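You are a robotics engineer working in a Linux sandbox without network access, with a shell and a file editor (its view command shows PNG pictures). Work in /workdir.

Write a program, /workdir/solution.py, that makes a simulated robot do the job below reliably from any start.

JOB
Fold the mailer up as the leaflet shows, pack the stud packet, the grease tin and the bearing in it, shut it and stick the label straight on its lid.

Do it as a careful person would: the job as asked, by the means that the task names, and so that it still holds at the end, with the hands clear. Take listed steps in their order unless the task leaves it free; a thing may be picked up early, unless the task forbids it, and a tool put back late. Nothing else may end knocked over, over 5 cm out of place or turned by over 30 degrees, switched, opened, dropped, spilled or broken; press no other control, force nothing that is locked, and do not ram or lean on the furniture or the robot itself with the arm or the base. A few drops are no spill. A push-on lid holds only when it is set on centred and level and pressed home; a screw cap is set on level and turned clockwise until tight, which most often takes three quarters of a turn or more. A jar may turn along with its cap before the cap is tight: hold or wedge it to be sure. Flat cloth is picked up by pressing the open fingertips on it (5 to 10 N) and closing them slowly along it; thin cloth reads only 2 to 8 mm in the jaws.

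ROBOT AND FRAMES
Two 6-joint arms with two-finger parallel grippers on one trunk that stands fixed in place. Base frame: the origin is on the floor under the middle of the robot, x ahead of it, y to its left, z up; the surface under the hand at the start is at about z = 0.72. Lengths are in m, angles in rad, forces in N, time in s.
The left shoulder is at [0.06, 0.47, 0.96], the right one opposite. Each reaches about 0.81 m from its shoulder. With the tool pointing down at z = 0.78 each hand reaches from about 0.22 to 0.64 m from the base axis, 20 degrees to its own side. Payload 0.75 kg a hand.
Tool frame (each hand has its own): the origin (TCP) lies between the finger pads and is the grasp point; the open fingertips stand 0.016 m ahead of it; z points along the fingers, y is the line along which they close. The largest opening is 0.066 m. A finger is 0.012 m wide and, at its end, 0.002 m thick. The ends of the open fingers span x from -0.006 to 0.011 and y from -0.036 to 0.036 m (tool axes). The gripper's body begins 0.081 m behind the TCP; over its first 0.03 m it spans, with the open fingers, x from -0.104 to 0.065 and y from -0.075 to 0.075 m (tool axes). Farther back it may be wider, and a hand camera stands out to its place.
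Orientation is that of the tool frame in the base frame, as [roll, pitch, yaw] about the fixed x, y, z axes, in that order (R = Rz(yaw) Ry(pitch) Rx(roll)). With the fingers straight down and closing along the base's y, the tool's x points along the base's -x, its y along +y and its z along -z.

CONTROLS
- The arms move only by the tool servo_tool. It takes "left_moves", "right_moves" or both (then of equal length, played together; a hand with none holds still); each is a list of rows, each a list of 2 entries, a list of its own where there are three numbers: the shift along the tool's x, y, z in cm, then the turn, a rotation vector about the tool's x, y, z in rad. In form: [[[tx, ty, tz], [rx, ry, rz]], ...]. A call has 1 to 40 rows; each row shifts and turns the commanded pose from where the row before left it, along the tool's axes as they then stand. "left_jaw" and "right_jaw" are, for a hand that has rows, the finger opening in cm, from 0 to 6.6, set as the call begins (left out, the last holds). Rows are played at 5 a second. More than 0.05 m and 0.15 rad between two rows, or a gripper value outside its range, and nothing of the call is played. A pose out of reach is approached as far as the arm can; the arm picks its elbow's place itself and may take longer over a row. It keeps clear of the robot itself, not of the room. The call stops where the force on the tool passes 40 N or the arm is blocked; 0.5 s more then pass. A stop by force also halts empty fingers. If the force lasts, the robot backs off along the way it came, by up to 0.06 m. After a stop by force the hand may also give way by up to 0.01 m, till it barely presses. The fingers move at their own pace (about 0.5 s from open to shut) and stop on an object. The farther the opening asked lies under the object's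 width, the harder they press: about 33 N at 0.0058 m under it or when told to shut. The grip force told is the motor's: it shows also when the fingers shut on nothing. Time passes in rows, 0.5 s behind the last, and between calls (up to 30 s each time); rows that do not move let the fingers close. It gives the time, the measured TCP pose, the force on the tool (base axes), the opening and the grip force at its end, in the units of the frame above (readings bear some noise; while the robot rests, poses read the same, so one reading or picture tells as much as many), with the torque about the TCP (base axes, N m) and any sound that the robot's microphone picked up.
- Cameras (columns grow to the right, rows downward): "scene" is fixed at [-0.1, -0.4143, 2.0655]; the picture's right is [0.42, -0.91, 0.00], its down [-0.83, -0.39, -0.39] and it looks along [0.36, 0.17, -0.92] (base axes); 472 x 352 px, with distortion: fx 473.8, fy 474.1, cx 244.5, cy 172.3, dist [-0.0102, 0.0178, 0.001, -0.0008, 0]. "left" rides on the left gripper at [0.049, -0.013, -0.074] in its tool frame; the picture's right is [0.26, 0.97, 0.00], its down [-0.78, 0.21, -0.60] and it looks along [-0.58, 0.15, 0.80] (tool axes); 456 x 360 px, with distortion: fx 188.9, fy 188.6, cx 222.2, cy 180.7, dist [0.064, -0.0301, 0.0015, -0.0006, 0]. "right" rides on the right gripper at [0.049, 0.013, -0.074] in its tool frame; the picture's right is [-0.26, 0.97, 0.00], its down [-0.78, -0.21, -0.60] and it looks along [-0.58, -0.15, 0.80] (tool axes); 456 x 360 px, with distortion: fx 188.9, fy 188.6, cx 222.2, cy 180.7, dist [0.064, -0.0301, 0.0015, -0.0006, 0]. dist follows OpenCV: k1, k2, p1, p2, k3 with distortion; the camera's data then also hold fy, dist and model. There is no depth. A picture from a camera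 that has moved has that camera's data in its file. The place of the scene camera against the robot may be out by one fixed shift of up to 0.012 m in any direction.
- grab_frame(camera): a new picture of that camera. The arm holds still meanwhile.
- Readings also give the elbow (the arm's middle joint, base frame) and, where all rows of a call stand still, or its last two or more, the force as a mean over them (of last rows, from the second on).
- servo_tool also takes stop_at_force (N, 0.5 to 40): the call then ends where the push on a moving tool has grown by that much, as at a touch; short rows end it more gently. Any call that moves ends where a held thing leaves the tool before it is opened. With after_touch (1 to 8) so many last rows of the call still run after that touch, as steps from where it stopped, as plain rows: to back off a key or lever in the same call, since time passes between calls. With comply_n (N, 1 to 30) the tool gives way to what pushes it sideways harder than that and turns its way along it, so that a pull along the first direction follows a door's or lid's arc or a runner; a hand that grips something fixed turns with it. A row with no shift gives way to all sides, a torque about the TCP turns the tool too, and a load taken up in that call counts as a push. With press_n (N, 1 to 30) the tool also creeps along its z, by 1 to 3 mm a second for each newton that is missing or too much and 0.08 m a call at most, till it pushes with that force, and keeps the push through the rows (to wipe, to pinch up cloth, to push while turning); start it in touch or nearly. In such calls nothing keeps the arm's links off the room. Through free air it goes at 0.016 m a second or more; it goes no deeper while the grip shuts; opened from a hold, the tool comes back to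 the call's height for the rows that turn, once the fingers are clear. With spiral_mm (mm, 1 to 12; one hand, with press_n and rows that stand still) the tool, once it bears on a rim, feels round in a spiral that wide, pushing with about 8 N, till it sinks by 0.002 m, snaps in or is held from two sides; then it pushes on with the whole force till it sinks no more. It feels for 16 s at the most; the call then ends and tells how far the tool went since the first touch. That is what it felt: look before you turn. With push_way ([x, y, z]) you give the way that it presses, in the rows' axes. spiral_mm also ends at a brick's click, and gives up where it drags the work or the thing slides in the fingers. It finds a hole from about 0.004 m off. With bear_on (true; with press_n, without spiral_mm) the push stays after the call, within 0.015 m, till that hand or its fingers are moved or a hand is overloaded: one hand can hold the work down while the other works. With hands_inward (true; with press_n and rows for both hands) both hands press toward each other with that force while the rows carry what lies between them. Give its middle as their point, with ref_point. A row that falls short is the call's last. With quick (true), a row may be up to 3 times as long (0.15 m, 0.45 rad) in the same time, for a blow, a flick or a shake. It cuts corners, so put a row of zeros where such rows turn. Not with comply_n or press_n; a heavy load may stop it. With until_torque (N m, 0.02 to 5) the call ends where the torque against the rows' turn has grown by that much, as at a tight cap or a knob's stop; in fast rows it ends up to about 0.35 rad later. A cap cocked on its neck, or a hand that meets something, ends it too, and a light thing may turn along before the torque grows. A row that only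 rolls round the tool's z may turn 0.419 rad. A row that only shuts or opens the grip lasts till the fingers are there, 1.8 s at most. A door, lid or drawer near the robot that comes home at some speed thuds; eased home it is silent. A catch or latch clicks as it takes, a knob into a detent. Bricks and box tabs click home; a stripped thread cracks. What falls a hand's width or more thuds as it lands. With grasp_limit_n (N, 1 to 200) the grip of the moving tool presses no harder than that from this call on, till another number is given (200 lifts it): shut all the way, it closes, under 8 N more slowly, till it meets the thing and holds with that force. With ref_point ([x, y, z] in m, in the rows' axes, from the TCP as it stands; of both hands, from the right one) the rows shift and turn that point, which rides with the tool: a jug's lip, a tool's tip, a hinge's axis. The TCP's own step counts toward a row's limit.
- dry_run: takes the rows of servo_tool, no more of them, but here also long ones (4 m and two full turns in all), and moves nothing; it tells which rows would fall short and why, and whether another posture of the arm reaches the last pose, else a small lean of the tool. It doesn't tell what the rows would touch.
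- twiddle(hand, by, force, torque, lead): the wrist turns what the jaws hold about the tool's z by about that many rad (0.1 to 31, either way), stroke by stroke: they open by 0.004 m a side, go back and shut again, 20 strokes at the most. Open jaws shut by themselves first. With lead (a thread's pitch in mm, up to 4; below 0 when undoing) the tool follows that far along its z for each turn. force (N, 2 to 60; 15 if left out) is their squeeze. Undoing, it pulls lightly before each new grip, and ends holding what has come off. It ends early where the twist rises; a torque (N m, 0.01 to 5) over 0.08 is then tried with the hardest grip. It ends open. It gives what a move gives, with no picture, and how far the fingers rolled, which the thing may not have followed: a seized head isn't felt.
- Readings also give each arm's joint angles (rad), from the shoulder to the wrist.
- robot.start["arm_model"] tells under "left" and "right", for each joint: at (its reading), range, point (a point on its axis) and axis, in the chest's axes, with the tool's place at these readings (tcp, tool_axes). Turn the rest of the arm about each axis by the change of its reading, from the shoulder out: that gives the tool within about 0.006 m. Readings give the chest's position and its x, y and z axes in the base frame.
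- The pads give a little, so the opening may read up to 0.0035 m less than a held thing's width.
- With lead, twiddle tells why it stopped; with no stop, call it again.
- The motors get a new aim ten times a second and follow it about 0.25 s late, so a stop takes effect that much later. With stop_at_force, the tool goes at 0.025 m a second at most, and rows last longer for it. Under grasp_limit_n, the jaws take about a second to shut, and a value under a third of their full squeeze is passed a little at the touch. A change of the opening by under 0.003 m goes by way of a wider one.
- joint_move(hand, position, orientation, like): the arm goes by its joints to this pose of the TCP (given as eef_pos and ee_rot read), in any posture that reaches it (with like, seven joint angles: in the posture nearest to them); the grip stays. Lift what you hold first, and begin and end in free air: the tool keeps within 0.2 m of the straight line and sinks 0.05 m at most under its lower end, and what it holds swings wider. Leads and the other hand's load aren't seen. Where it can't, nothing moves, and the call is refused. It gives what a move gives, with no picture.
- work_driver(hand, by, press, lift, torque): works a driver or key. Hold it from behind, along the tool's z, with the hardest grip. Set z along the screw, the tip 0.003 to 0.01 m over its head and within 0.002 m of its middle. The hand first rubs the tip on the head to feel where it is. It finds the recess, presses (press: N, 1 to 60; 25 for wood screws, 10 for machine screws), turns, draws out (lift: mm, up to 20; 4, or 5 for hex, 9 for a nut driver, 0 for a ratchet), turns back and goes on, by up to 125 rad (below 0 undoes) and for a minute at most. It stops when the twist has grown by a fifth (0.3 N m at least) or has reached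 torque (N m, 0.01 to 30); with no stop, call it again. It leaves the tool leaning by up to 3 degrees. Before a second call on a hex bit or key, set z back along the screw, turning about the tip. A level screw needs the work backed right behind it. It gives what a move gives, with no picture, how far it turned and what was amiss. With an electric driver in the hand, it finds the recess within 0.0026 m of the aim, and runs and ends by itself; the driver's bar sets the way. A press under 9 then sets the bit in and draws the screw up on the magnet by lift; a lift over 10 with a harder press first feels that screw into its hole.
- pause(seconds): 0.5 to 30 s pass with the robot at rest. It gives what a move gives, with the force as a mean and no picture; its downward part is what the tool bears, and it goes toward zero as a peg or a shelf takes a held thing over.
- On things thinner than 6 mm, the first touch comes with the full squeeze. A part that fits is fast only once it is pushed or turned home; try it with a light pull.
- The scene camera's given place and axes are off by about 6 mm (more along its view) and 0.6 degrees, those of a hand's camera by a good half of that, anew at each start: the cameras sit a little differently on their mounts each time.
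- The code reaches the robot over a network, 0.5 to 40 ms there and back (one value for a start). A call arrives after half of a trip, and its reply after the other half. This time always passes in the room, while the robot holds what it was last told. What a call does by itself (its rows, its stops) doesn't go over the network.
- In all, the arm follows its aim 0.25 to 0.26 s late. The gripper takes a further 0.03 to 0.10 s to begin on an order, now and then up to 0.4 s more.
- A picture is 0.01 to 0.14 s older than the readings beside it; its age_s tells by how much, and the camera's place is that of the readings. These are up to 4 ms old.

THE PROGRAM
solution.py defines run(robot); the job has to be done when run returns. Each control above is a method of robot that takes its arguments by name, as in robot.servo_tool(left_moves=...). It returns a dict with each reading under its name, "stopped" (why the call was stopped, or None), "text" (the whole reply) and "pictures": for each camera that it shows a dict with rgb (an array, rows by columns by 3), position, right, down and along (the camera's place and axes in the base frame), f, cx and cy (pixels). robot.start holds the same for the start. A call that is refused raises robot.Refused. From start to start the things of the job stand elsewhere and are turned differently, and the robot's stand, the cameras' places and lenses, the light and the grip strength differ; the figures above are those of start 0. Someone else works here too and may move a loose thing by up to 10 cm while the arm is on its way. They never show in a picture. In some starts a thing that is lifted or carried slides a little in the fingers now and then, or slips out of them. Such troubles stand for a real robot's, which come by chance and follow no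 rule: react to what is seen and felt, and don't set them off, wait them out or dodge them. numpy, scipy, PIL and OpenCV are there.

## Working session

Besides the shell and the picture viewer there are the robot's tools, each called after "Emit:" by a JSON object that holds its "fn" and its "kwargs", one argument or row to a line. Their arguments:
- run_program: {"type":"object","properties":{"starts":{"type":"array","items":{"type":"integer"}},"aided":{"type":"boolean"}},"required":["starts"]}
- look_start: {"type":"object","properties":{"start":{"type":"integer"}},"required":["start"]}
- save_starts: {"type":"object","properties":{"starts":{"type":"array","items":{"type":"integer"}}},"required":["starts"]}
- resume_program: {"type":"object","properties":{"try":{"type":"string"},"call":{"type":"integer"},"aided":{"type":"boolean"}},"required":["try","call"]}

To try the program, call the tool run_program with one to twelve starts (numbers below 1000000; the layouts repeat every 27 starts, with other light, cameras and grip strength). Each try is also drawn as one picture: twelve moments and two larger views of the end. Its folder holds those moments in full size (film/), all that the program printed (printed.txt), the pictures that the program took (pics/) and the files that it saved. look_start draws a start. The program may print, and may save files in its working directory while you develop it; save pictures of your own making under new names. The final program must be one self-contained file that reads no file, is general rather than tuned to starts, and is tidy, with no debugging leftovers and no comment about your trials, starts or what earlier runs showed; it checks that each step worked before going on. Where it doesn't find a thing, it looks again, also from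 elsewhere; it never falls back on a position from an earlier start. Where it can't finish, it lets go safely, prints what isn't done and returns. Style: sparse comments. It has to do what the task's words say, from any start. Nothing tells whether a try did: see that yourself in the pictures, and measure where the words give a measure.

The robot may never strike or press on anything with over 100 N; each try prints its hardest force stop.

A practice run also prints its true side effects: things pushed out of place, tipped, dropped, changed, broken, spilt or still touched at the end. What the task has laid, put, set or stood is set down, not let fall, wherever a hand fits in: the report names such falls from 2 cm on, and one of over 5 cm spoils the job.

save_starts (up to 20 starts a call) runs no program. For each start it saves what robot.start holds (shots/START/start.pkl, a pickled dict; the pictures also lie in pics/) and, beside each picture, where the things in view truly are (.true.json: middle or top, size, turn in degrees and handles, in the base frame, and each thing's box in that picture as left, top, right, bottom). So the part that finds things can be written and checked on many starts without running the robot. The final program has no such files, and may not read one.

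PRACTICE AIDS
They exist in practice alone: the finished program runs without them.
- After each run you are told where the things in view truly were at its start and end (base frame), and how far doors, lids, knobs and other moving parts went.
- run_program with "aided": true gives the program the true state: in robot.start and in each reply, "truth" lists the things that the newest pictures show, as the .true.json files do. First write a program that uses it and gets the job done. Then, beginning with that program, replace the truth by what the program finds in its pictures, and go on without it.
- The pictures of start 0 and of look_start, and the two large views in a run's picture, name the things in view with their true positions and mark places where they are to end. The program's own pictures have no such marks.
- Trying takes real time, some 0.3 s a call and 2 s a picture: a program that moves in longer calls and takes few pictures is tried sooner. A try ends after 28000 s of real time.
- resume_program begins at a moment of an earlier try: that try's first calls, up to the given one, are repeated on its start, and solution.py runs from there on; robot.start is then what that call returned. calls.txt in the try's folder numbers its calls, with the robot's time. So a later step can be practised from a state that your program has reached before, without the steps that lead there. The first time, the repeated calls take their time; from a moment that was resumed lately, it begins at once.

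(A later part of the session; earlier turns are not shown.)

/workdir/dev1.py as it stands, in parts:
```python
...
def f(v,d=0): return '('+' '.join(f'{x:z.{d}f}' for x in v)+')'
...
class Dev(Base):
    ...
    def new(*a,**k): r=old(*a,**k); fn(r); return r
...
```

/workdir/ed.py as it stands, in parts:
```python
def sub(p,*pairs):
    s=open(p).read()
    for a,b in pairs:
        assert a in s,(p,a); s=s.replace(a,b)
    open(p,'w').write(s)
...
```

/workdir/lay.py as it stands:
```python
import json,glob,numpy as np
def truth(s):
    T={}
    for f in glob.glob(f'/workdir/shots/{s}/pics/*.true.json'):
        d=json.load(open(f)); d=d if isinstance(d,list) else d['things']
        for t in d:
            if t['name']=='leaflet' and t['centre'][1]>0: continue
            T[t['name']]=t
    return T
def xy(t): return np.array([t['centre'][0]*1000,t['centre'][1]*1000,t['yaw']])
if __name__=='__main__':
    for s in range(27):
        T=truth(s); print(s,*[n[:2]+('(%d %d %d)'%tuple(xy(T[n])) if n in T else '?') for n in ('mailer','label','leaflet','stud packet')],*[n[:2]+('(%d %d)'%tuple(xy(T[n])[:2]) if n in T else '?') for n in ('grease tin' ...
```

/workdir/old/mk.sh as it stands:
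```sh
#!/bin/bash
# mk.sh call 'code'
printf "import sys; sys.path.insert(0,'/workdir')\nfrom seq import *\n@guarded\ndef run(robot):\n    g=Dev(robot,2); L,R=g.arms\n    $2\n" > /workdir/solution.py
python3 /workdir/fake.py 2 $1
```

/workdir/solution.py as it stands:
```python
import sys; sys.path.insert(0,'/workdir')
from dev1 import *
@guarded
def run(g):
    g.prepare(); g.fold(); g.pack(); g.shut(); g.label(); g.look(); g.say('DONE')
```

```bash
cd /workdir && cat dev1.py; for f in full.sh build.sh mk.sh outs.sh lg.sh ed.py lk.py; do echo "--- $f"; cat $f; done; ls; ls runs | tail -15
```

```text
"""dev harness: logging, truth comparison and checkpoints around the real classes"""
import sys,pickle,re,os,glob,json,traceback,time,importlib,copy; sys.path.insert(0,'/workdir/src')
TOP=sorted(glob.glob('/workdir/src/[a-z]_*.py'))[-1].split('/')[-1][:-3]
globals().update(vars(importlib.import_module(TOP))|{'__name__':'dev1'})
np.set_printoptions(suppress=True,precision=1,linewidth=200)
def f(v,d=0): return '('+' '.join(f'{x:z.{d}f}' for x in v)+')'
NAMES={'front':'front wall','back':'back wall','lid':'lid','tuck':'tuck flap'}
for s_,w_ in ((1,'right'),(-1,'left')):
    for k_,n_ in (('front ear','front ear'),('back ear','back ear'),('wing','lid wing'),('outer','outer wall'),('top','wall top'),('inner','inner wall')): NAMES[k_,s_]=w_+' '+n_
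short=lambda n:''.join(w[0] for w in n.split())
Base=globals().get('Job',Folder)
class Tap:
    def __init__(s,robot): s.r=robot; s.start=robot.start; s.Refused=robot.Refused; s.n=0; s.T={}; s.new={}; s.note(robot.start)
    def note(s,r): s.new={t['name']:t for t in r.get('truth',[])}; s.T.update(s.new); [t.update(n=s.n) for t in s.new.values()]
    def __getattr__(s,k):
        def call(**a):
            s.n+=1; r=getattr(s.r,k)(**a); s.note(r); return r
        return call
class Dev(Base):
    G=np.zeros(2); cheat=False
    def __init__(s,robot):
        sys.stdout=open('out.txt','w',buffering=1); s.log=open('log.txt','w',buffering=1); s.shown={}; tap=Tap(robot)
        if robot.start['time']<.5: super().__init__(tap)
        s.robot=tap
    def save(s,name):
        d={k:v for k,v in vars(s).items() if k not in ('robot','log','reply','last')}
        for sh,*_ in s.sightings: sh.rgb=sh.card=None
        print('ck',s.robot.n,name,file=s.log)
        pickle.dump((d,s.robot.n,s.robot.T),open(f'ck_{s.robot.n:04d}_{name}.pkl','wb'))
    def load(s,run,call):
        d,s.robot.n,T=pickle.load(open(glob.glob(f'/workdir/runs/{run}*/ck_{call:04d}_*.pkl')[0],'rb')); vars(s).update(d); s.reply=s.robot.start; s.robot.T={**T,**s.robot.T}; s.shown={}
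    def say(s,*a): print(*a); print(*a,file=s.log)
    def true(s,n):
        t=s.robot.T.get(n); return np.r_[np.array(t['centre'][:2])*1000+s.G,t['yaw']] if t else np.full(3,np.nan)
    def changes(s):
        o=[]
        if 'mailer' in s.robot.new:
            d=relative(s.mailer.place,np.r_[s.true('mailer')[:2],0,0,0,s.true('mailer')[2]])[[0,1,5]]; d[2]=wrap(d[2]); t=s.robot.T['mailer']['tilt']; o.append('M'+f(d)+(f't{t}' if t else ''))
        for n,t in sorted(s.robot.new.items()):
            if 'now' in t and n.startswith('mailer') and abs(t['now']-s.shown.get(n,0))>1.5: s.shown[n]=t['now']; o.append(short(n[7:])+f"={t['now']:.0f}")
        return ' '.join(o)
    def call(s,control,**k):
        r=super().call(control,**k); B=s.mailer.place
        print(f"#{s.robot.n}",*[f"{a.name[0].upper()}{f(relative(B,a.aim)[:3])} e{f((relative(B,a.pose())-relative(B,a.aim))[:3])} F{f(a.force@flat(*B)[:3,:3])}"+(f" o{a.opening:.0f}" if .5<a.opening<65 else '') for a in s.arms if a.name+'_moves' in k],s.changes(),r.get('heard') or '',file=s.log)
        if r['stopped'] or 'short' in r['text']: s.say(f'  !#{s.robot.n}',(r['stopped'] or r['text'][r['text'].find('short')-60:])[:150])
        return r
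    def adjust(s,sg):
        r=super().adjust(sg); n=len(sg)*6; print('  adjust',len(sg),'rms',round(float(np.sqrt(np.mean(r[:n]**2))),2),'prior',round(float(np.sqrt(np.mean(r[n:]**2))),2),s.changes(),file=s.log); return r
    def calibrate(s,*a):
        super().calibrate(*a); s.G=np.nan_to_num(s.G+(s.mailer.place-s.true('mailer'))[:2]); s.say('cal',f(s.mailer.place,1),'gauge',f(s.G,1))
    def shoot(s,*a):
        r=super().shoot(*a); s.last=getattr(s,'last',[])[-5:]+r; return r
    def dump(s,kind,n,*extra):
        S=[copy.copy(x) for x in s.last[-n:]]
        for x in S: x.given=x.camera(); x.arm=None; x.rgb=np.float16(x.rgb); x.card=np.int8(x.card)
        pickle.dump((S,s.robot.T,set(s.robot.new),s.G,*extra),open(f'{kind}_{s.robot.n:04d}.pkl','wb'))
    def look(s,*h,**k):
        before=copy.deepcopy(s.mailer); m=s.mailer; SH.clear(); n0=s.robot.n
        try: r=super().look(*h,**k)
        except Failed:
            if not s.cheat: raise
            r=s.last
        finally:
            s.dump('look',len(k.get('arms') or s.arms)*(1+len(k.get('views',()))),before,h); T={n:t['now'] if (t:=s.robot.T.get('mailer '+w)) and t['n']>n0+1 else np.nan for n,w in NAMES.items()}; old=getattr(s,'told',dict.fromkeys(T,0)); s.told={n:m.folds[n] if np.isnan(T[n]) else T[n] for n in T}
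            s.say(f'look#{s.robot.n} t{s.reply["time"]:.0f}',f(SH,2),f(m.place),'e'+f(wrap(m.place-s.true('mailer'))),*[f'{short(NAMES[n])} {s.told[n]:.0f}'+'?'*int(np.isnan(T[n]))+(f'/{m.folds[n]:.0f}' if abs(T[n]-m.folds[n])>3 else '') for n in T if n in h or abs(T[n]-m.folds[n])>7 or abs(s.told[n]-old[n])>4])
        if s.cheat:
            m.folds.update({n:a for n,a in T.items() if abs(a-m.folds[n])>4})
            if np.abs(wrap(m.place-s.true('mailer'))).max()>3: m.place=s.true('mailer')
        s.save('look'); return r
    def notice(s,shot,name,*a):
        r=super().notice(shot,name,*a)
        if r:
            e=wrap(s.things[name]-s.true(name))[:3 if name in YAWS else 2]; print('notice',name,f(s.things[name]),f(e),file=s.log)
            if np.abs(e).max()>15: s.say('  notice',name,f(s.things[name]),'e',f(e))
        return r
    def rel(s,n):
        t=s.robot.T.get(n)
        return n[:2]+f(relative(s.true('mailer'),np.r_[s.true(n)[:2],t['centre'][2]*1000-720,0,0,t['yaw']])[[0,1,2,5]])+(f"t{t['tilt']}" if t['tilt'] else '') if t else ''
    def packed(s,n):
        r=super().packed(n); s.say('  packed',n,r,*[s.rel(k) for k in WIDTHS]); return r
    def label_on(s,p):
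        r=super().label_on(p); s.dump('label',1,p,s.mailer); s.say(f'label#{s.robot.n}',r,s.rel('label'),s.robot.T.get('label',{}).get('foot_top_z','')); return r
    def park(s,n):
        super().park(n); s.say(f'  parked#{s.robot.n}',n,f(s.things[n])); s.save('park')
    def recover(s):
        e=sys.exc_info()[1]; s.say(f'RECOVER#{s.robot.n}',repr(e)[:150],[x.name+':'+str(x.lineno) for x in traceback.extract_tb(e.__traceback__) if x.name not in ('go','work','move','achieve','<lambda>')] if e else ''); super().recover()
SH=[]
def _spy(cls,name,fn):
    old=getattr(cls,name)
    def new(*a,**k): r=old(*a,**k); fn(r); return r
    setattr(cls,name,new)
_spy(Mailer,'fit',SH.append)
def guarded(fn):
    def run(robot):
        g=Dev(robot)
        try: fn(g)
        except Exception as e: g.say('EXC',repr(e),[(x.name,x.lineno) for x in traceback.extract_tb(e.__traceback__)][1:])
    return run
--- full.sh
#!/bin/bash
/workdir/mk.sh "g.prepare(); g.fold(); g.pack(); g.shut(); g.label(); g.look(); g.say('DONE')"
--- build.sh
#!/bin/bash
cd /workdir && python3 - <<'P'
import glob,re
parts=[re.sub(r'^from \w_\w+ import \*\n','',open(f).read()).strip('\n') for f in sorted(glob.glob('src/[a-z]_*.py'))]
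open('solution.py','w').write('\n\n\n'.join(parts)+'\n')
P
wc -l solution.py
--- mk.sh
#!/bin/bash
printf "import sys; sys.path.insert(0,'/workdir')\nfrom dev1 import *\n@guarded\ndef run(g):\n    $1\n" > /workdir/solution.py
--- outs.sh
#!/bin/bash
# outs.sh [starts...]: out.txt of the newest run
n=${R:-$(ls /workdir/runs | tail -1 | cut -d_ -f1)}
for d in $([ -z "$1" ] && ls -dv /workdir/runs/${n}_* || for s in "$@"; do echo /workdir/runs/${n}_start$s; done); do echo "== $(basename $d)"; grep -E "${G:-.}" $d/out.txt | tail -${N:-99} | cut -c1-${W:-200}; done
--- lg.sh
#!/bin/bash
# lg.sh RUN_START first last
awk -v a=$2 -v b=$3 '{ if (match($0,/^#[0-9]+/)) n=substr($0,2,RLENGTH-1)+0; if (n>=a && n<=b) print }' /workdir/runs/$1/log.txt | cut -c1-${W:-170}
--- ed.py
def sub(p,*pairs):
    s=open(p).read()
    for a,b in pairs:
        assert a in s,(p,a); s=s.replace(a,b)
    open(p,'w').write(s)
def cut(p,a,b,new):
    s=open(p).read(); i=s.index(a); j=s.index(b,i+1) if b else len(s); open(p,'w').write(s[:i]+new+s[j:])
--- lk.py
"""offline replay of looks"""
import sys; sys.path.insert(0,'/workdir')
from dev1 import *
from off import canvas,dots,sheet
def get(fn):
    S,T,new,G,*x=pickle.load(open(fn,'rb'))
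    for s in S: s.rgb=np.float32(s.rgb); s.card=np.float32(s.card)
    return S,T,new,G,*x
def truem(T,G,m0):
    m=Mailer(np.r_[np.array(T['mailer']['centre'][:2])*1000+G,T['mailer']['yaw']])
    for n,w in NAMES.items(): m.folds[n]=T.get('mailer '+w,{}).get('now',m0.folds[n])
    return m
def draw(s,m,k=1):
    im=canvas(s,k)
    if m:
        for a,p in zip(m.frames(),PANELS.values()): cv2.polylines(im,[np.int32(((s.project(carry(a,p.corners))+.5)*k-.5)*8)],True,(0,0,255),1,cv2.LINE_AA,3)
    return im[::-1,::-1]
if __name__=='__main__':
    ims=[]
    for a in sys.argv[2:]:
        S,T,new,G,m,h=get(glob.glob(f'/workdir/runs/{sys.argv[1]}/look_{int(a):04d}.pkl')[0]); ims+=[draw(s,truem(T,G,m)) for s in S]
    sheet(ims,4 if len(ims)>6 else 3 if len(ims)>4 else 2)
__pycache__
blank0.py
build.sh
cal007.pkl
calx.pkl
dev0.py
dev1.py
dry.py
ed.py
fake.py
full.sh
last.sh
lay.py
lg.sh
lib0.py
lk.py
mk.sh
mkcal.py
mont.py
off.py
old
outs.sh
pics
runs
seq.py
shots
solution.py
src
start0
states
v
vis0.py
062_start20
062_start24
062_start25
062_start3
062_start7
063_start1
063_start14
063_start18
063_start20
063_start21
063_start24
063_start25
063_start3
063_start7
063_start8
```

```bash
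cd /workdir && ./outs.sh 7 25
```

```text
== 063_start7
cal (261.9 -39.7 -77.6) gauge (0.9 2.3)
  parked#54 bearing (584 380 0)
  parked#64 stud packet (584 312 40)
  parked#74 grease tin (582 248 0)
look#78 t127 (0.96) (262 -40 -78) e(0 0 0)
look#86 t143 (0.98) (377 64 -88) e(-2 -1 1)
look#94 t156 (0.98) (382 70 -89) e(-2 0 1)
cal (382.1 70.6 -89.4) gauge (-0.9 2.6)
look#139 t217 (0.94) (382 72 -90) e(0 0 0) fw 11?
look#152 t252 (0.92) (381 71 -90) e(0 0 0) fw 84?
look#161 t266 (0.92) (336 63 -90) e(0 0 0)
look#176 t291 (0.90) (339 61 -90) e(1 0 1) llw 13?
look#198 t375 (0.92) (336 58 -90) e(1 -2 0) bw 74? llw 2
look#207 t390 (0.94) (382 72 -90) e(1 0 1)
look#225 t432 (0.93) (382 75 -90) e(0 1 0) fw 73? bw 63? rfe 89 rbe 83/88
look#243 t473 (0.94) (381 70 -90) e(1 -1 0) lfe 98? lbe 90/97 llw -3
look#258 t499 (0.96) (380 73 -89) e(0 0 1) riw 12 lfe 90/96
look#266 t509 (0.94) (381 74 -89) e(2 2 1) fw 86 bw 83 rbe 87? lfe 89/96
look#273 t523 (0.92) (381 74 -90) e(1 0 0) row 29?
look#292 t556 (0.93) (384 64 -89) e(1 -1 0) row 90/93 rwt 81/86 riw 98/93 lbe 74/93
look#306 t579 (0.93) (384 60 -89) e(0 0 0) lbe 74/93 liw 0
look#318 t600 (0.93) (385 57 -88) e(1 -1 1) lbe 74/92 liw 1
look#332 t623 (0.95) (386 53 -88) e(0 -1 1) lbe 74/91 liw 1
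look#345 t647 (0.95) (387 47 -88) e(1 -1 0) lbe 74/91 liw 8
look#351 t657 (0.92) (388 49 -87) e(2 0 1) lbe 91?
look#361 t673 (0.89) (389 49 -87) e(2 -1 1) low 31?
look#380 t706 (0.94) (381 53 -88) e(1 0 1) rfe 83? low 90/93 lwt 81/87 liw 98/93
look#389 t719 (0.93) (388 54 -91) e(0 0 0) rfe 89/82 rwt 83/74
look#413 t772 (0.94) (392 54 -90) e(0 0 1) tf 62 rfe 89/80 rwt 83/71 lfe 85?
look#433 t813 (0.93) (388 56 -89) e(0 0 1) rfe 89/79 rlw 94/97 rwt 82/68 lfe 89/84
look#453 t855 (0.92) (384 53 -90) e(0 0 0) rfe 89/76 rwt 82/65 llw 95
look#474 t898 (0.82) (381 52 -90) e(0 0 0) rfe 89/76 rwt 82/64 lfe 84?
  packed grease tin True gr(25 29 11 -54) be(-328 207 8 36) st(-261 205 8 128)
look#494 t937 (0.82) (381 52 -90) e(0 0 0) rfe 89/75 rwt 82/64
  packed bearing True gr(25 28 11 -54) be(23 -23 11 -14) st(-261 205 8 128)
look#513 t974 (0.85) (381 52 -90) e(0 0 0) rfe 89/75 rwt 82/65 lwt 80/71
  packed stud packet True gr(25 28 11 -54) be(23 -23 11 -14) st(-27 -2 11 92)
  !#520 stopped in row 2 (left hand): the held thing left the tool; the commanded pose is now the measured one
RECOVER#520 Failed('stopped in row 2 (left hand): the held thing left the tool; the commanded pose is now the measured one') ['in_place:74', 'lower_lid:378']
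look#536 t1010 (0.94) (351 49 -89) e(1 0 0) bw 90? l 6? tf 72? rfe 73? rwt 82/65
look#545 t1025 (0.96) (393 60 -95) e(0 1 0) rwt 82/64 lfe 89/81
look#554 t1038 (0.94) (390 55 -90) e(0 0 0) tf 64? rwt 82/65 lfe 89/80 llw 95/87 lwt 79/72
  !#566 stopped in row 1 (left hand): the force on the tool passed its limit at 43 N (the readings are from after the stop); the commanded pose is now the mea
RECOVER#566 Failed('stopped in row 1 (left hand): the force on the tool passed its limit at 43 N (the readings are from after the stop); the commanded pose is now ['in_place:74', 'lower_lid:381']
look#582 t1079 (0.92) (360 56 -99) e(1 -1 1) l 7? tf 69? rwt 82/64 lfe 89/79
look#591 t1093 (0.95) (390 58 -93) e(0 0 1) tf 79? rwt 82/64 lfe 89/79 llw 95/87
  !#603 stopped in row 1 (left hand): the force on the tool passed its limit at 41 N (the readings are from after the stop); the commanded pose is now the mea
RECOVER#603 Failed('stopped in row 1 (left hand): the force on the tool passed its limit at 41 N (the readings are from after the stop); the commanded pose is now ['in_place:74', 'lower_lid:381']
look#619 t1135 (0.95) (371 62 -98) e(0 0 0) l 10? tf 64? rwt 82/65 lfe 89/77 llw 95/87
look#628 t1148 (0.95) (392 59 -91) e(0 0 1) tf 79? rwt 82/64 lfe 89/76 llw 94/86
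look#650 t1182 (0.97) (393 58 -91) e(0 -1 1) l 79? tf 88? rfe 89/66 rwt 81/64 lfe 89/75
EXC Failed("the lid doesn't stay shut") [('run', 5), ('shut', 387), ('attempt', 76), ('achieve', 172)]
== 063_start25
cal (340.9 -88.5 -121.4) gauge (-0.1 -0.5)
  parked#54 bearing (585 380 0)
  parked#64 grease tin (584 316 0)
  parked#74 stud packet (573 247 208)
look#78 t128 (0.96) (341 -89 -121) e(0 0 0)
look#86 t144 (0.98) (384 12 -97) e(1 -2 0)
look#94 t156 (0.98) (392 29 -95) e(1 -1 0)
look#102 t169 (0.97) (389 26 -93) e(1 0 -1)
cal (389.0 26.2 -92.6) gauge (1.0 -0.8)
look#149 t236 (0.96) (393 25 -92) e(-1 0 0) fw 11?
look#162 t270 (0.93) (394 26 -93) e(-1 1 0) fw 85?
look#171 t284 (0.91) (336 60 -90) e(0 0 0)
look#185 t308 (0.91) (338 58 -91) e(0 1 -1) llw 14?
look#207 t392 (0.89) (337 57 -91) e(0 0 0) bw 73? llw 2
look#216 t406 (0.91) (386 25 -90) e(0 0 0)
look#234 t447 (0.95) (385 26 -90) e(0 0 0) fw 74? bw 67? rfe 89 rbe 87/98
look#252 t489 (0.94) (387 23 -92) e(-1 -1 0) fw 69? bw 62? rbe 87/95 lfe 96/30 lbe 82/88
look#265 t517 (0.94) (386 22 -92) e(-1 -1 0) lfe 96/104 lbe 82/88 llw -3
look#279 t541 (0.95) (385 22 -92) e(0 0 0) riw 11
look#287 t552 (0.94) (386 23 -93) e(1 1 -1) fw 82 bw 85 rbe 92?
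look#297 t568 (0.90) (385 23 -93) e(0 0 0) row 28?
look#328 t612 (0.92) (384 22 -94) e(0 -1 0) row 90 rwt 74/87 riw 105/93 lbe 78/87
look#343 t637 (0.94) (380 19 -96) e(0 0 0) rwt 74/86 riw 105/93 lbe 78/86 liw 12
look#349 t646 (0.92) (382 21 -96) e(0 0 0) rwt 74/86 riw 106/93 lbe 86?
look#358 t662 (0.92) (383 21 -96) e(0 -1 0) rwt 75/86 riw 105/93 low 28?
look#389 t707 (0.96) (381 22 -96) e(-1 0 0) riw 101/94 low 90/94 lwt 74/87 liw 105/93
look#398 t721 (0.94) (389 54 -90) e(-1 -1 0) lbe 85? lwt 74/86 liw 105/93
look#422 t773 (0.90) (391 53 -90) e(-1 -1 -1) tf 62/65 lfe 90/100 lwt 74/81 liw 106/95
look#442 t814 (0.92) (390 54 -90) e(0 -1 -1) fw 85? rfe 89/81 rlw 95/99 rwt 77/84 riw 102/95 lfe 89/99 lbe 89/82 liw 106/94
look#462 t856 (0.90) (389 54 -90) e(0 -1 -1) rfe 89/79 rwt 74/83 riw 105/96 lfe 89/98 lbe 83? llw 95/99 liw 103/94
look#483 t899 (0.85) (391 54 -88) e(-1 0 0) rfe 89/79 riw 105/96 lfe 97? liw 103/95
  packed grease tin True gr(26 29 11 259) be(-322 205 8 141) st(-194 201 8 -64)
look#503 t939 (0.81) (392 53 -88) e(0 -1 0) rfe 89/78 riw 105/97 liw 103/96
  packed bearing True gr(26 29 11 259) be(24 -21 11 112) st(-194 201 8 -64)
look#522 t976 (0.81) (391 53 -88) e(-1 -1 0) rfe 89/78 riw 105/97 lwt 76/67
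  packed stud packet True gr(26 29 11 259) be(24 -21 11 112) st(-27 0 11 -90)
  !#534 stopped in row 1 (left hand): the force on the tool passed its limit at 42 N (the readings are from after the stop); the commanded pose is now the mea
RECOVER#534 Failed('stopped in row 1 (left hand): the force on the tool passed its limit at 42 N (the readings are from after the stop); the commanded pose is now ['in_place:74', 'lower_lid:381']
look#550 t1016 (0.95) (370 52 -88) e(0 0 0) bw 89? l 9? rfe 76? lbe 90/81
look#559 t1030 (0.94) (382 54 -90) e(0 -1 0) fw 91? bw 83? lbe 89/76 lwt 76/68
look#581 t1064 (0.98) (381 54 -90) e(-1 -1 0) fw 83? bw 92? l 98? tf 88? rfe 90/74 lbe 90/80 lwt 75/67
label#599 [-0.3  0.   0.3] la(20 -1 76 0)t24 [0.784, 0.808]
label#611 [ 1.   1.8 -2.4] la(19 0 62 -1)t3 [0.78, 0.784]
label#632 [ 1.1  2.1 -2.4] la(19 0 62 -1)t3 [0.78, 0.784]
look#636 t1158 (0.97) (381 53 -91) e(-1 -1 -1) rfe 90/73 rwt 77/68 lbe 81? llw 90? lwt 75/65
DONE
```

```bash
cd /workdir && W=150 ./lg.sh 063_start7 514 521; echo; W=150 ./lg.sh 063_start25 523 535; echo; W=150 ./lg.sh 063_start25 560 577; echo; grep -n "look\|DONE" runs/062_start0/out.txt | tail -5; ls runs/063_start7 | head; ls runs/063_start7/film
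```

```text
#514 L(-8 71 169) e(3 -2 2) F(-3 -7 2) M(0 0 0) 
#515 L(-8 41 138) e(-1 0 -5) F(5 7 0) M(0 -1 0) bw=87 l=6 tf=94 
#516 L(-8 36 130) e(-1 -5 -6) F(3 5 2) o54 M(0 -5 1) l=10 tf=122 
#517 L(-8 14 120) e(-4 1 -7) F(3 6 0) o51 M(-1 -10 1) bw=91 tf=132 
#518 L(-8 -4 103) e(-4 4 0) F(2 4 2) o54 M(-2 -21 0) l=5 tf=123 
#519 L(-8 -10 93) e(-1 4 5) F(1 3 4) o54 M(0 -22 -1) l=15 
#520 L(-8 -13 85) e(-2 6 7) F(-1 -1 2) o53 M(1 -31 1) l=7 tf=91 
  !#520 stopped in row 2 (left hand): the held thing left the tool; the commanded pose is now the measured one
RECOVER#520 Failed('stopped in row 2 (left hand): the held thing left the tool; the commanded pose is now the measured one') ['in_place:74', 'lower_li
#521 L(-10 -7 91) e(0 0 1) F(-1 -2 -2) M(2 -31 1) tf=88 

#523 L(-8 71 169) e(5 -2 4) F(-3 -7 1) M(-1 1 0) 
#524 L(-8 41 138) e(0 -1 -7) F(2 6 0) M(-1 1 0) bw=88 l=6 tf=97 
#525 L(-8 36 130) e(1 -4 -7) F(2 4 2) o54 M(-1 1 0) bw=91 l=8 tf=123 
#526 L(-8 14 120) e(-2 3 -4) F(3 5 2) o54 M(-1 -2 1) l=13 tf=125 
#527 L(-8 -4 103) e(-3 6 0) F(3 5 2) o54 M(0 -16 2) l=8 
#528 L(-8 -10 93) e(-1 6 4) F(-1 2 6) o54 M(1 -16 2) l=18 
#529 L(-8 -13 85) e(0 5 7) F(0 2 7) o54 M(2 -16 2) l=26 
#530 L(-8 -15 78) e(2 5 8) F(-2 -1 13) o55 M(3 -16 1) l=33 
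#531 L(-8 -21 89) e(-1 16 9) F(1 3 14) M(2 -21 1) l=5 tf=88 
#532 L(-8 -23 81) e(0 18 17) F(-1 3 26) M(1 -21 1) 
#533 L(-8 -24 73) e(1 19 25) F(-8 -1 35) M(2 -21 1) l=7 
#534 L(-8 -24 73) e(1 19 25) F(1 0 2) M(2 -21 1) 
  !#534 stopped in row 1 (left hand): the force on the tool passed its limit at 42 N (the readings are from after the stop); the commanded pose is now
RECOVER#534 Failed('stopped in row 1 (left hand): the force on the tool passed its limit at 42 N (the readings are from after the stop); the commanded
#535 L(-7 -5 98) e(0 1 2) F(0 0 -2) M(1 -21 0) bw=90 tf=83 

#560 L(-8 71 169) e(3 0 0) F(-3 -6 2) M(-1 0 0) bw=82 
#561 L(-8 41 138) e(-2 -3 -9) F(3 5 -1) M(-1 0 0) bw=86 l=14 tf=96 
#562 L(-8 36 130) e(-1 -4 -4) F(0 2 5) o54 M(-1 0 0) bw=84 l=24 tf=114 
#563 L(-8 14 120) e(-2 -4 -7) F(3 4 1) o54 M(-1 0 0) bw=91 fw=84 l=30 tf=121 
#564 L(-8 -4 103) e(-3 3 -2) F(2 4 2) o54 M(0 0 0) l=39 
#565 L(-8 -10 93) e(-3 4 -1) F(2 5 2) o54 M(0 0 0) l=48 
#566 L(-8 -13 85) e(-3 4 1) F(1 4 3) o54 M(0 0 0) l=55 
#567 L(-8 -15 78) e(-3 3 0) F(-1 0 7) o54 M(0 0 0) l=64 
#568 L(-8 -21 89) e(-6 2 -7) F(-3 -2 6) M(-1 0 0) fw=82 l=76 tf=97 
#569 L(-8 -23 81) e(-4 -4 -9) F(0 -1 9) M(-1 0 0) l=91 tf=88 
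#570 L(-8 -24 73) e(-2 -3 -2) F(-1 -2 19) M(-1 0 0) 
#571 L(-8 -24 73) e(-2 -3 -2) F(-2 -2 25) M(-1 0 0) 
#572 L(-8 -24 93) e(-2 -3 -3) F(1 1 -3) M(-1 0 0) 
#573 L(-138 -24 153) e(-1 3 0) F(1 4 -2) M(-1 0 0) 
#574 L(-180 0 100) e(-1 1 -1) F(0 -3 3) R(180 0 100) e(1 -1 -2) F(0 0 2) M(-1 0 0) 
#575 L(-180 0 100) e(-1 3 0) F(1 -1 3) R(180 0 100) e(1 -1 -2) F(0 0 3) M(-1 0 0) 

24:look#367 t715 (0.87) (375 22 -92) e(0 -1 -1)
26:look#385 t754 (0.78) (374 21 -91) e(0 -1 0) llw 89/81
28:look#407 t787 (0.97) (373 20 -90) e(-1 -1 0) bw 92? l 88? tf 84? rlw 102/90 lfe 89/95
32:look#461 t883 (0.98) (372 21 -90) e(0 0 0) rlw 90? rwt 86/79 lwt 84/76
33:DONE
calls.txt
ck_0054_park.pkl
ck_0064_park.pkl
ck_0074_park.pkl
ck_0078_look.pkl
ck_0086_look.pkl
ck_0094_look.pkl
ck_0139_look.pkl
ck_0152_look.pkl
ck_0161_look.pkl
00_0s.png
01_50s.png
02_88s.png
03_133s.png
04_193s.png
05_271s.png
06_427s.png
07_586s.png
08_766s.png
09_897s.png
10_1049s.png
11_1182s.png
```

```bash
cd /workdir && ./outs.sh 3; W=150 ./lg.sh 063_start3 40 100 | grep -v "^ck" | head -70; cat dry.py fake.py
```

```text
== 063_start3
cal (330.4 -150.2 -88.2) gauge (0.4 1.8)
  parked#51 grease tin (579 314 0)
  parked#64 bearing (579 383 0)
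RECOVER#69 Failed("the stud packet isn't in the fingers") ['clear_table:156', 'park:84', 'park:130', 'pick:98']
EXC Failed("the stud packet wasn't found") [('run', 5), ('prepare', 9), ('clear_table', 159), ('find_things', 115), ('survey', 135)]
#40 L(-222 -53 205) e(2 0 0) F(6 3 1) M(0 0 0) 
notice grease tin (538 88 0) (-7 -2)
notice bearing (470 44 0) (-3 -1)
notice stud packet (260 190 252) (0 -2 2)
#42 L(-232 197 93) e(-1 3 3) F(-7 -7 0) M(0 0 0) 
#43 L(-232 197 93) e(-1 3 3) F(-7 -6 1) M(0 0 0) 
notice grease tin (543 90 0) (-2 -1)
#45 L(-233 220 5) e(1 0 3) F(-7 -9 3) M(0 0 0) 
#46 L(-233 220 5) e(2 3 3) F(4 3 0) o44 M(0 0 0) 
#47 L(-457 266 6) e(1 0 2) F(-3 -6 2) o44 M(0 0 0) 
#48 L(-457 266 6) e(0 -1 2) F(-2 -2 0) M(0 0 0) 
#49 L(-459 204 125) e(3 0 0) F(3 7 -2) M(0 0 0) 
#50 L(-459 204 125) e(3 -2 -1) F(3 7 -1) M(0 0 0) 
notice grease tin (579 314 0) (-5 -2)
  parked#51 grease tin (579 314 0)
#52 L(-189 145 95) e(1 -2 3) F(-8 -6 0) M(0 0 0) 
#53 L(-189 145 95) e(1 -1 3) F(-9 -8 0) M(0 0 0) 
notice grease tin (579 306 0) (-5 -10)
notice bearing (471 44 0) (-1 -1)
#55 L(-189 147 95) e(1 -2 2) F(-9 -7 -1) M(0 0 0) 
#56 L(-189 147 95) e(1 -1 2) F(-9 -7 0) M(0 0 0) 
notice grease tin (579 306 0) (-5 -10)
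notice bearing (471 44 0) (-1 -1)
#58 L(-189 147 5) e(3 0 5) F(-6 -7 1) M(0 0 0) 
#59 L(-189 147 5) e(4 0 4) F(-2 -1 3) o40 M(0 0 0) 
#60 L(-522 268 6) e(0 1 3) F(-2 -8 4) o40 M(0 0 0) 
#61 L(-522 268 6) e(0 1 3) F(-1 -2 1) M(0 0 0) 
#62 L(-524 206 125) e(2 3 0) F(2 5 -2) M(0 0 0) 
#63 L(-524 206 125) e(1 1 0) F(1 6 -1) M(0 0 0) 
notice bearing (579 383 0) (-4 -3)
  parked#64 bearing (579 383 0)
#65 L(-365 -54 92) e(1 -2 0) F(0 0 3) M(0 0 0) 
#66 L(-365 -54 92) e(1 -2 0) F(-1 1 2) M(0 0 0) 
notice stud packet (258 190 252) (-1 -2 2)
#68 L(-343 -62 5) e(6 5 9) F(-10 -6 24) o65 M(0 0 0) 
#69 L(-343 -62 5) e(4 2 1) F(0 1 2) M(0 0 0) 
RECOVER#69 Failed("the stud packet isn't in the fingers") ['clear_table:156', 'park:84', 'park:130', 'pick:98']
#70 L(-343 -62 5) e(5 2 1) F(0 1 1) o14 M(0 0 0) 
#71 R(248 -68 260) e(1 -3 3) F(0 1 1) M(0 0 0) 
#72 L(-355 -58 53) e(2 1 -1) F(3 2 -4) o14 M(0 0 0) 
#73 L(-355 -58 103) e(1 1 1) F(0 0 -3) o14 M(0 0 0) 
#74 M(0 0 0) 
#75 R(248 -68 260) e(1 -3 3) F(0 1 -1) M(0 0 0) 
#76 R(248 -68 260) e(1 -3 3) F(0 0 0) M(0 0 0) 
#77 M(0 0 0) 
#78 L(-222 -53 205) e(1 0 0) F(-5 -2 -1) M(0 0 0) 
#79 L(-222 -53 205) e(2 0 0) F(-5 -3 -1) M(0 0 0) 
notice grease tin (576 309 0) (-8 -7)
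#81 L(-217 106 205) e(-1 1 0) F(-8 -7 -3) M(0 0 0) 
#82 L(-217 106 205) e(0 1 0) F(-7 -6 -2) M(0 0 0) 
#84 L(-397 112 205) e(1 0 2) F(4 5 0) M(0 0 0) 
#85 L(-397 112 205) e(1 0 2) F(4 5 0) M(0 0 0) 
notice bearing (579 382 0) (-4 -3)
#87 L(-402 -48 205) e(0 0 4) F(3 3 1) M(0 0 0) 
#88 L(-402 -48 205) e(0 0 4) F(3 4 2) M(0 0 0) 
#90 L(-525 166 190) e(-1 0 1) F(-2 -5 -1) M(0 0 0) 
#91 L(-525 166 190) e(-1 0 1) F(-1 -6 -2) M(0 0 0) 
#93 L(-309 29 190) e(1 -3 0) F(-4 -4 0) M(0 0 0) 
#94 L(-309 29 190) e(1 -3 1) F(-4 -3 -1) M(0 0 0) 
#96 L(-502 -65 190) e(1 0 1) F(3 4 0) M(0 0 0) 
#97 L(-502 -65 190) e(1 0 1) F(3 3 0) M(0 0 0) 
#99 R(-47 101 205) e(1 1 2) F(6 -6 -2) M(0 0 0) 
#100 R(-47 101 205) e(1 1 2) F(6 -6 -2) M(0 0 0) 
from fake import *
for st in map(int,sys.argv[2:]) if sys.argv[2:] else range(27):
    g=Fake(st); t=time.time()
    try:
        g.prepare()
        if sys.argv[1]=='all': g.fold()
        else: g.mailer.folds.update(back=87,front=87,tuck=64)
        g.pack(); g.shut(); g.label(); g.both(raised(WATCH, 50))
    except (SystemExit,Failed) as e: print('EXC',e)
    print(st,*g.notes,round(time.time()-t)); g.report()
"""ideal robot for dry runs: reach, joint rates, room clearance, swept volume"""
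import sys; sys.path.insert(0,'/workdir')
from dev1 import *
import off,lay
ROOMP=np.vstack([grid([STAND_X],np.arange(-600,601,10),z).reshape(-1,3) for z in (53,73,93,113)])
WALLP=np.vstack([grid([655],np.arange(-600,601,20),z).reshape(-1,3) for z in range(0,300,20)])
NEIGH=np.vstack([grid(range(230,491,10),range(350,500,10),z).reshape(-1,3) for z in (15,30,45)])
import e_pack; e_pack.spot=lambda *a:(1,np.zeros(3))
class Fake(Base):
    def __init__(s,st):
        class R: start=off.start(st); Refused=KeyError
        super().__init__(R); s.T=lay.truth(st); s.rows=0; s.trace=[]; s.n=0; s.pics=0; s.notes=[]
    def call(s,control,**k):
        s.n+=1; s.clicks+=1; s.rows+=2.5+max(len(k.get(h+'_moves',[])) for h in ('left','right'))+5*k.get('seconds',0)
        for a in s.arms:
            a.q=a.aim_q
            if a.name+'_jaw' in k: a.opening={5:59.5,0:38}.get(k[a.name+'_jaw'],10*k[a.name+'_jaw'])
        s.reply={'stopped':None,'text':''}; return s.reply
    def move(s,paths,pace=30,jaws=None,**k):
        who='/'.join(x.name for x in traceback.extract_stack()[1:-1] if x.name not in ('go','work','both','achieve','step','<lambda>','grip','shoot','attempt','in_place','fold'))
        for a,j in (jaws or {}).items(): a.jaw=j
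        if paths:
            try: pl=s.plan({a:poses(p) for a,p in paths.items()},pace)
            except Failed as e: print('FAIL',who,e); raise
            for a,rows in pl.items():
                q0=a.aim_q
                for p,q in rows: s.trace.append((who,a.name,p,q,np.abs(q-q0).max(),getattr(a,'jaw',66))); q0=q
        return super().move(paths,pace,jaws,**k)
    def shoot(s,*a): s.pics+=len(a); return [None]
    def look(s,*h,**k):
        m=s.mailer; m.hunt=m.gauge=lambda *a:None; m.fit=lambda *a:1
        return super().look(*h,**k)
    def calibrate(s,place,lift):
        for v in VIEWS: s.both(raised(v,lift),place=place)
        if lift: s.mailer.place=lay.xy(s.T['mailer'])
    def notice(s,shot,name,xs,ys):
        if name not in s.things: s.things[name]=lay.xy(s.T[name])
        return True
    def measure_label(s): s.travel(s.right, placed(s.things['label'], (0, -10, 150, 0, 0, 90))); return 75
    def label_on(s,p): return np.zeros(3)
    def recover(s): traceback.print_exc(limit=0); raise SystemExit
    def packed(s,n): super().packed(n); return True
    def pick(s,n,l,a): r=super().pick(n,l,a); s.notes.append(n[:2]+r[0].name[0]+f((r[1],r[0].aim[5]))); return r
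    def park(s,n): super().park(n); s.notes.append('>'+f(s.things[n][1:]))
    def report(s):
        W={}
        for who,h,p,q,d,j in s.trace: W.setdefault((who,h),[]).append((clearance(p,STAND,j),clearance(p,WALLP,j),clearance(p,NEIGH,j),np.degrees(q[4]),175-np.degrees(np.abs(q[[3,5]]).max()),-np.degrees(d),np.degrees(q[2])))
        for k,v in W.items():
            m=np.min(v,0)
            if (m<(4,8,0,13,12,-30,20)).any(): print(k,f(m))
        print('time',s.rows/5,'calls',s.n,'pics',s.pics)
```

```bash
cd /workdir && ls runs/063_start3/pics | tail -40 | tr '\n' ' '; cat mont.py; python3 dry.py no 3 2>&1 | tail -5; python3 -c "
import lay
print(lay.truth(3)['stud packet'])"
```

```text
048_left.json 048_left.png 052_left.json 052_left.png 061_left.json 061_left.png 065_left.json 065_left.png 069_left.json 069_left.png 077_left.json 077_left.png 081_left.json 081_left.png 096_left.json 096_left.png 100_left.json 100_left.png 103_left.json 103_left.png 107_left.json 107_left.png 110_left.json 110_left.png 114_left.json 114_left.png 117_left.json 117_left.png 121_right.json 121_right.png 124_right.json 124_right.png 129_left.json 129_left.png 132_left.json 132_left.png 136_left.json 136_left.png 139_left.json 139_left.png import sys,glob,cv2,numpy as np,os
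# usage: mont.py out cols scale files...
def mont(out,files,cols=3,scale=1.0):
    ims=[]
    for f in files:
        im=cv2.imread(f) if isinstance(f,str) else f
        if isinstance(f,str):
            if 'left' in os.path.basename(f) or 'right' in os.path.basename(f): im=im[::-1,::-1].copy()
        im=cv2.resize(im,None,fx=scale,fy=scale,interpolation=cv2.INTER_CUBIC if scale>=1 else cv2.INTER_AREA)
        if isinstance(f,str): cv2.putText(im,os.path.basename(f)[:-4],(3,14),0,0.5,(0,255,255),1)
        ims.append(im)
    H=max(i.shape[0] for i in ims);W=max(i.shape[1] for i in ims)
    rows=(len(ims)+cols-1)//cols
    o=np.zeros((rows*H,cols*W,3),np.uint8)
    for k,i in enumerate(ims): o[k//cols*H:k//cols*H+i.shape[0],k%cols*W:k%cols*W+i.shape[1]]=i
    cv2.imwrite(out,o)
if __name__=='__main__':
    mont(sys.argv[1],sys.argv[4:],int(sys.argv[2]),float(sys.argv[3]))
3 grl(12 2) >(315 53) bel(0 54) >(380 -140) stl(12 -114) >(250 57) grl(-8 -127) bel(-8 -150) stl(-15 -123) 7
('prepare/clear_table/park/park/bear', 'left') (12 6 25 27 45 -8 35)
time 341.6 calls 139 pics 28
{'name': 'stud packet', 'centre': [0.259, 0.191, 0.728], 'size': [0.07, 0.036, 0.016], 'yaw': -110.0, 'tilt': 0, 'foot_top_z': [0.72, 0.736], 'box': [304, 3, 365, 71]}
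```

```bash
cd /workdir && P=runs/063_start3/pics; python3 mont.py v/a.png 2 1 $P/081_left.png $P/096_left.png $P/107_left.png $P/129_left.png
```

```text
(no output)
```

View /workdir/v/a.png

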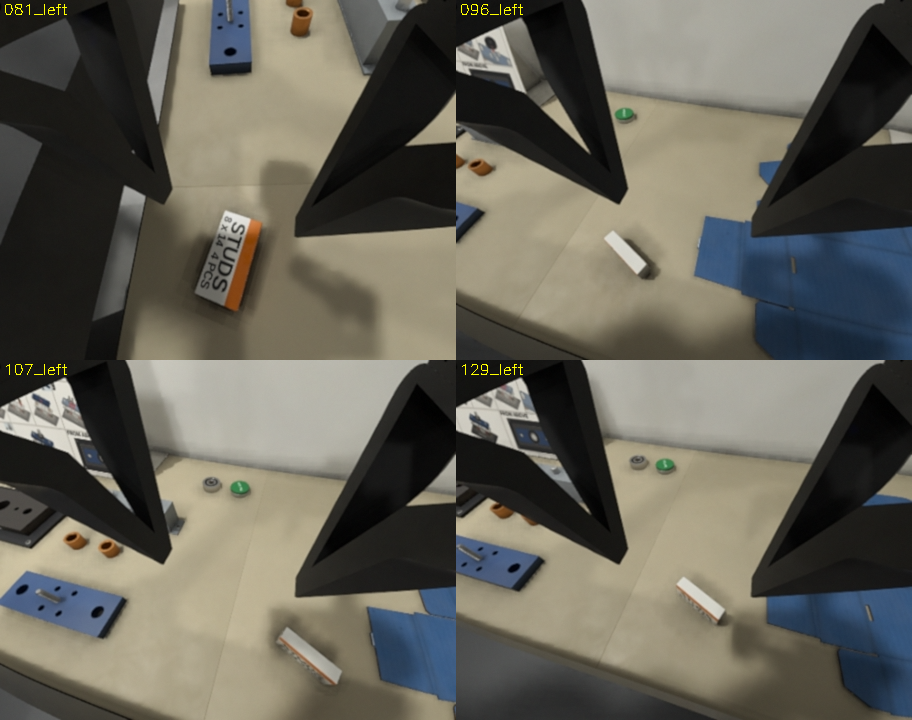

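```bash
cd /workdir && cat runs/063_start3/printed.txt | tail -5; sed -n 64,70p runs/063_start3/calls.txt | cut -c1-200; python3 - <<'P'
from ed import *
sub('dev1.py',("""        return ' '.join(o)
""","""        for n in WIDTHS:
            if (t:=s.robot.new.get(n)) and np.abs(np.subtract(p:=(*np.array(t['centre'])*1000,t['yaw']/2,t['tilt']),s.shown.get(n,0))).max()>3: s.shown[n]=p; o.append(n[:2]+f((*p[:2],p[2]-720,t['yaw']))+(f"t{t['tilt']}" if t['tilt'] else ''))
        return ' '.join(o)
"""))
P
./mk.sh "g.load('063_start3',64); g.park('stud packet')"
```

```text
64 101.3 s grab_frame
65 106.0 s servo_tool
66 106.9 s servo_tool
67 107.0 s grab_frame
68 109.7 s servo_tool
69 110.8 s servo_tool
70 111.8 s servo_tool
```

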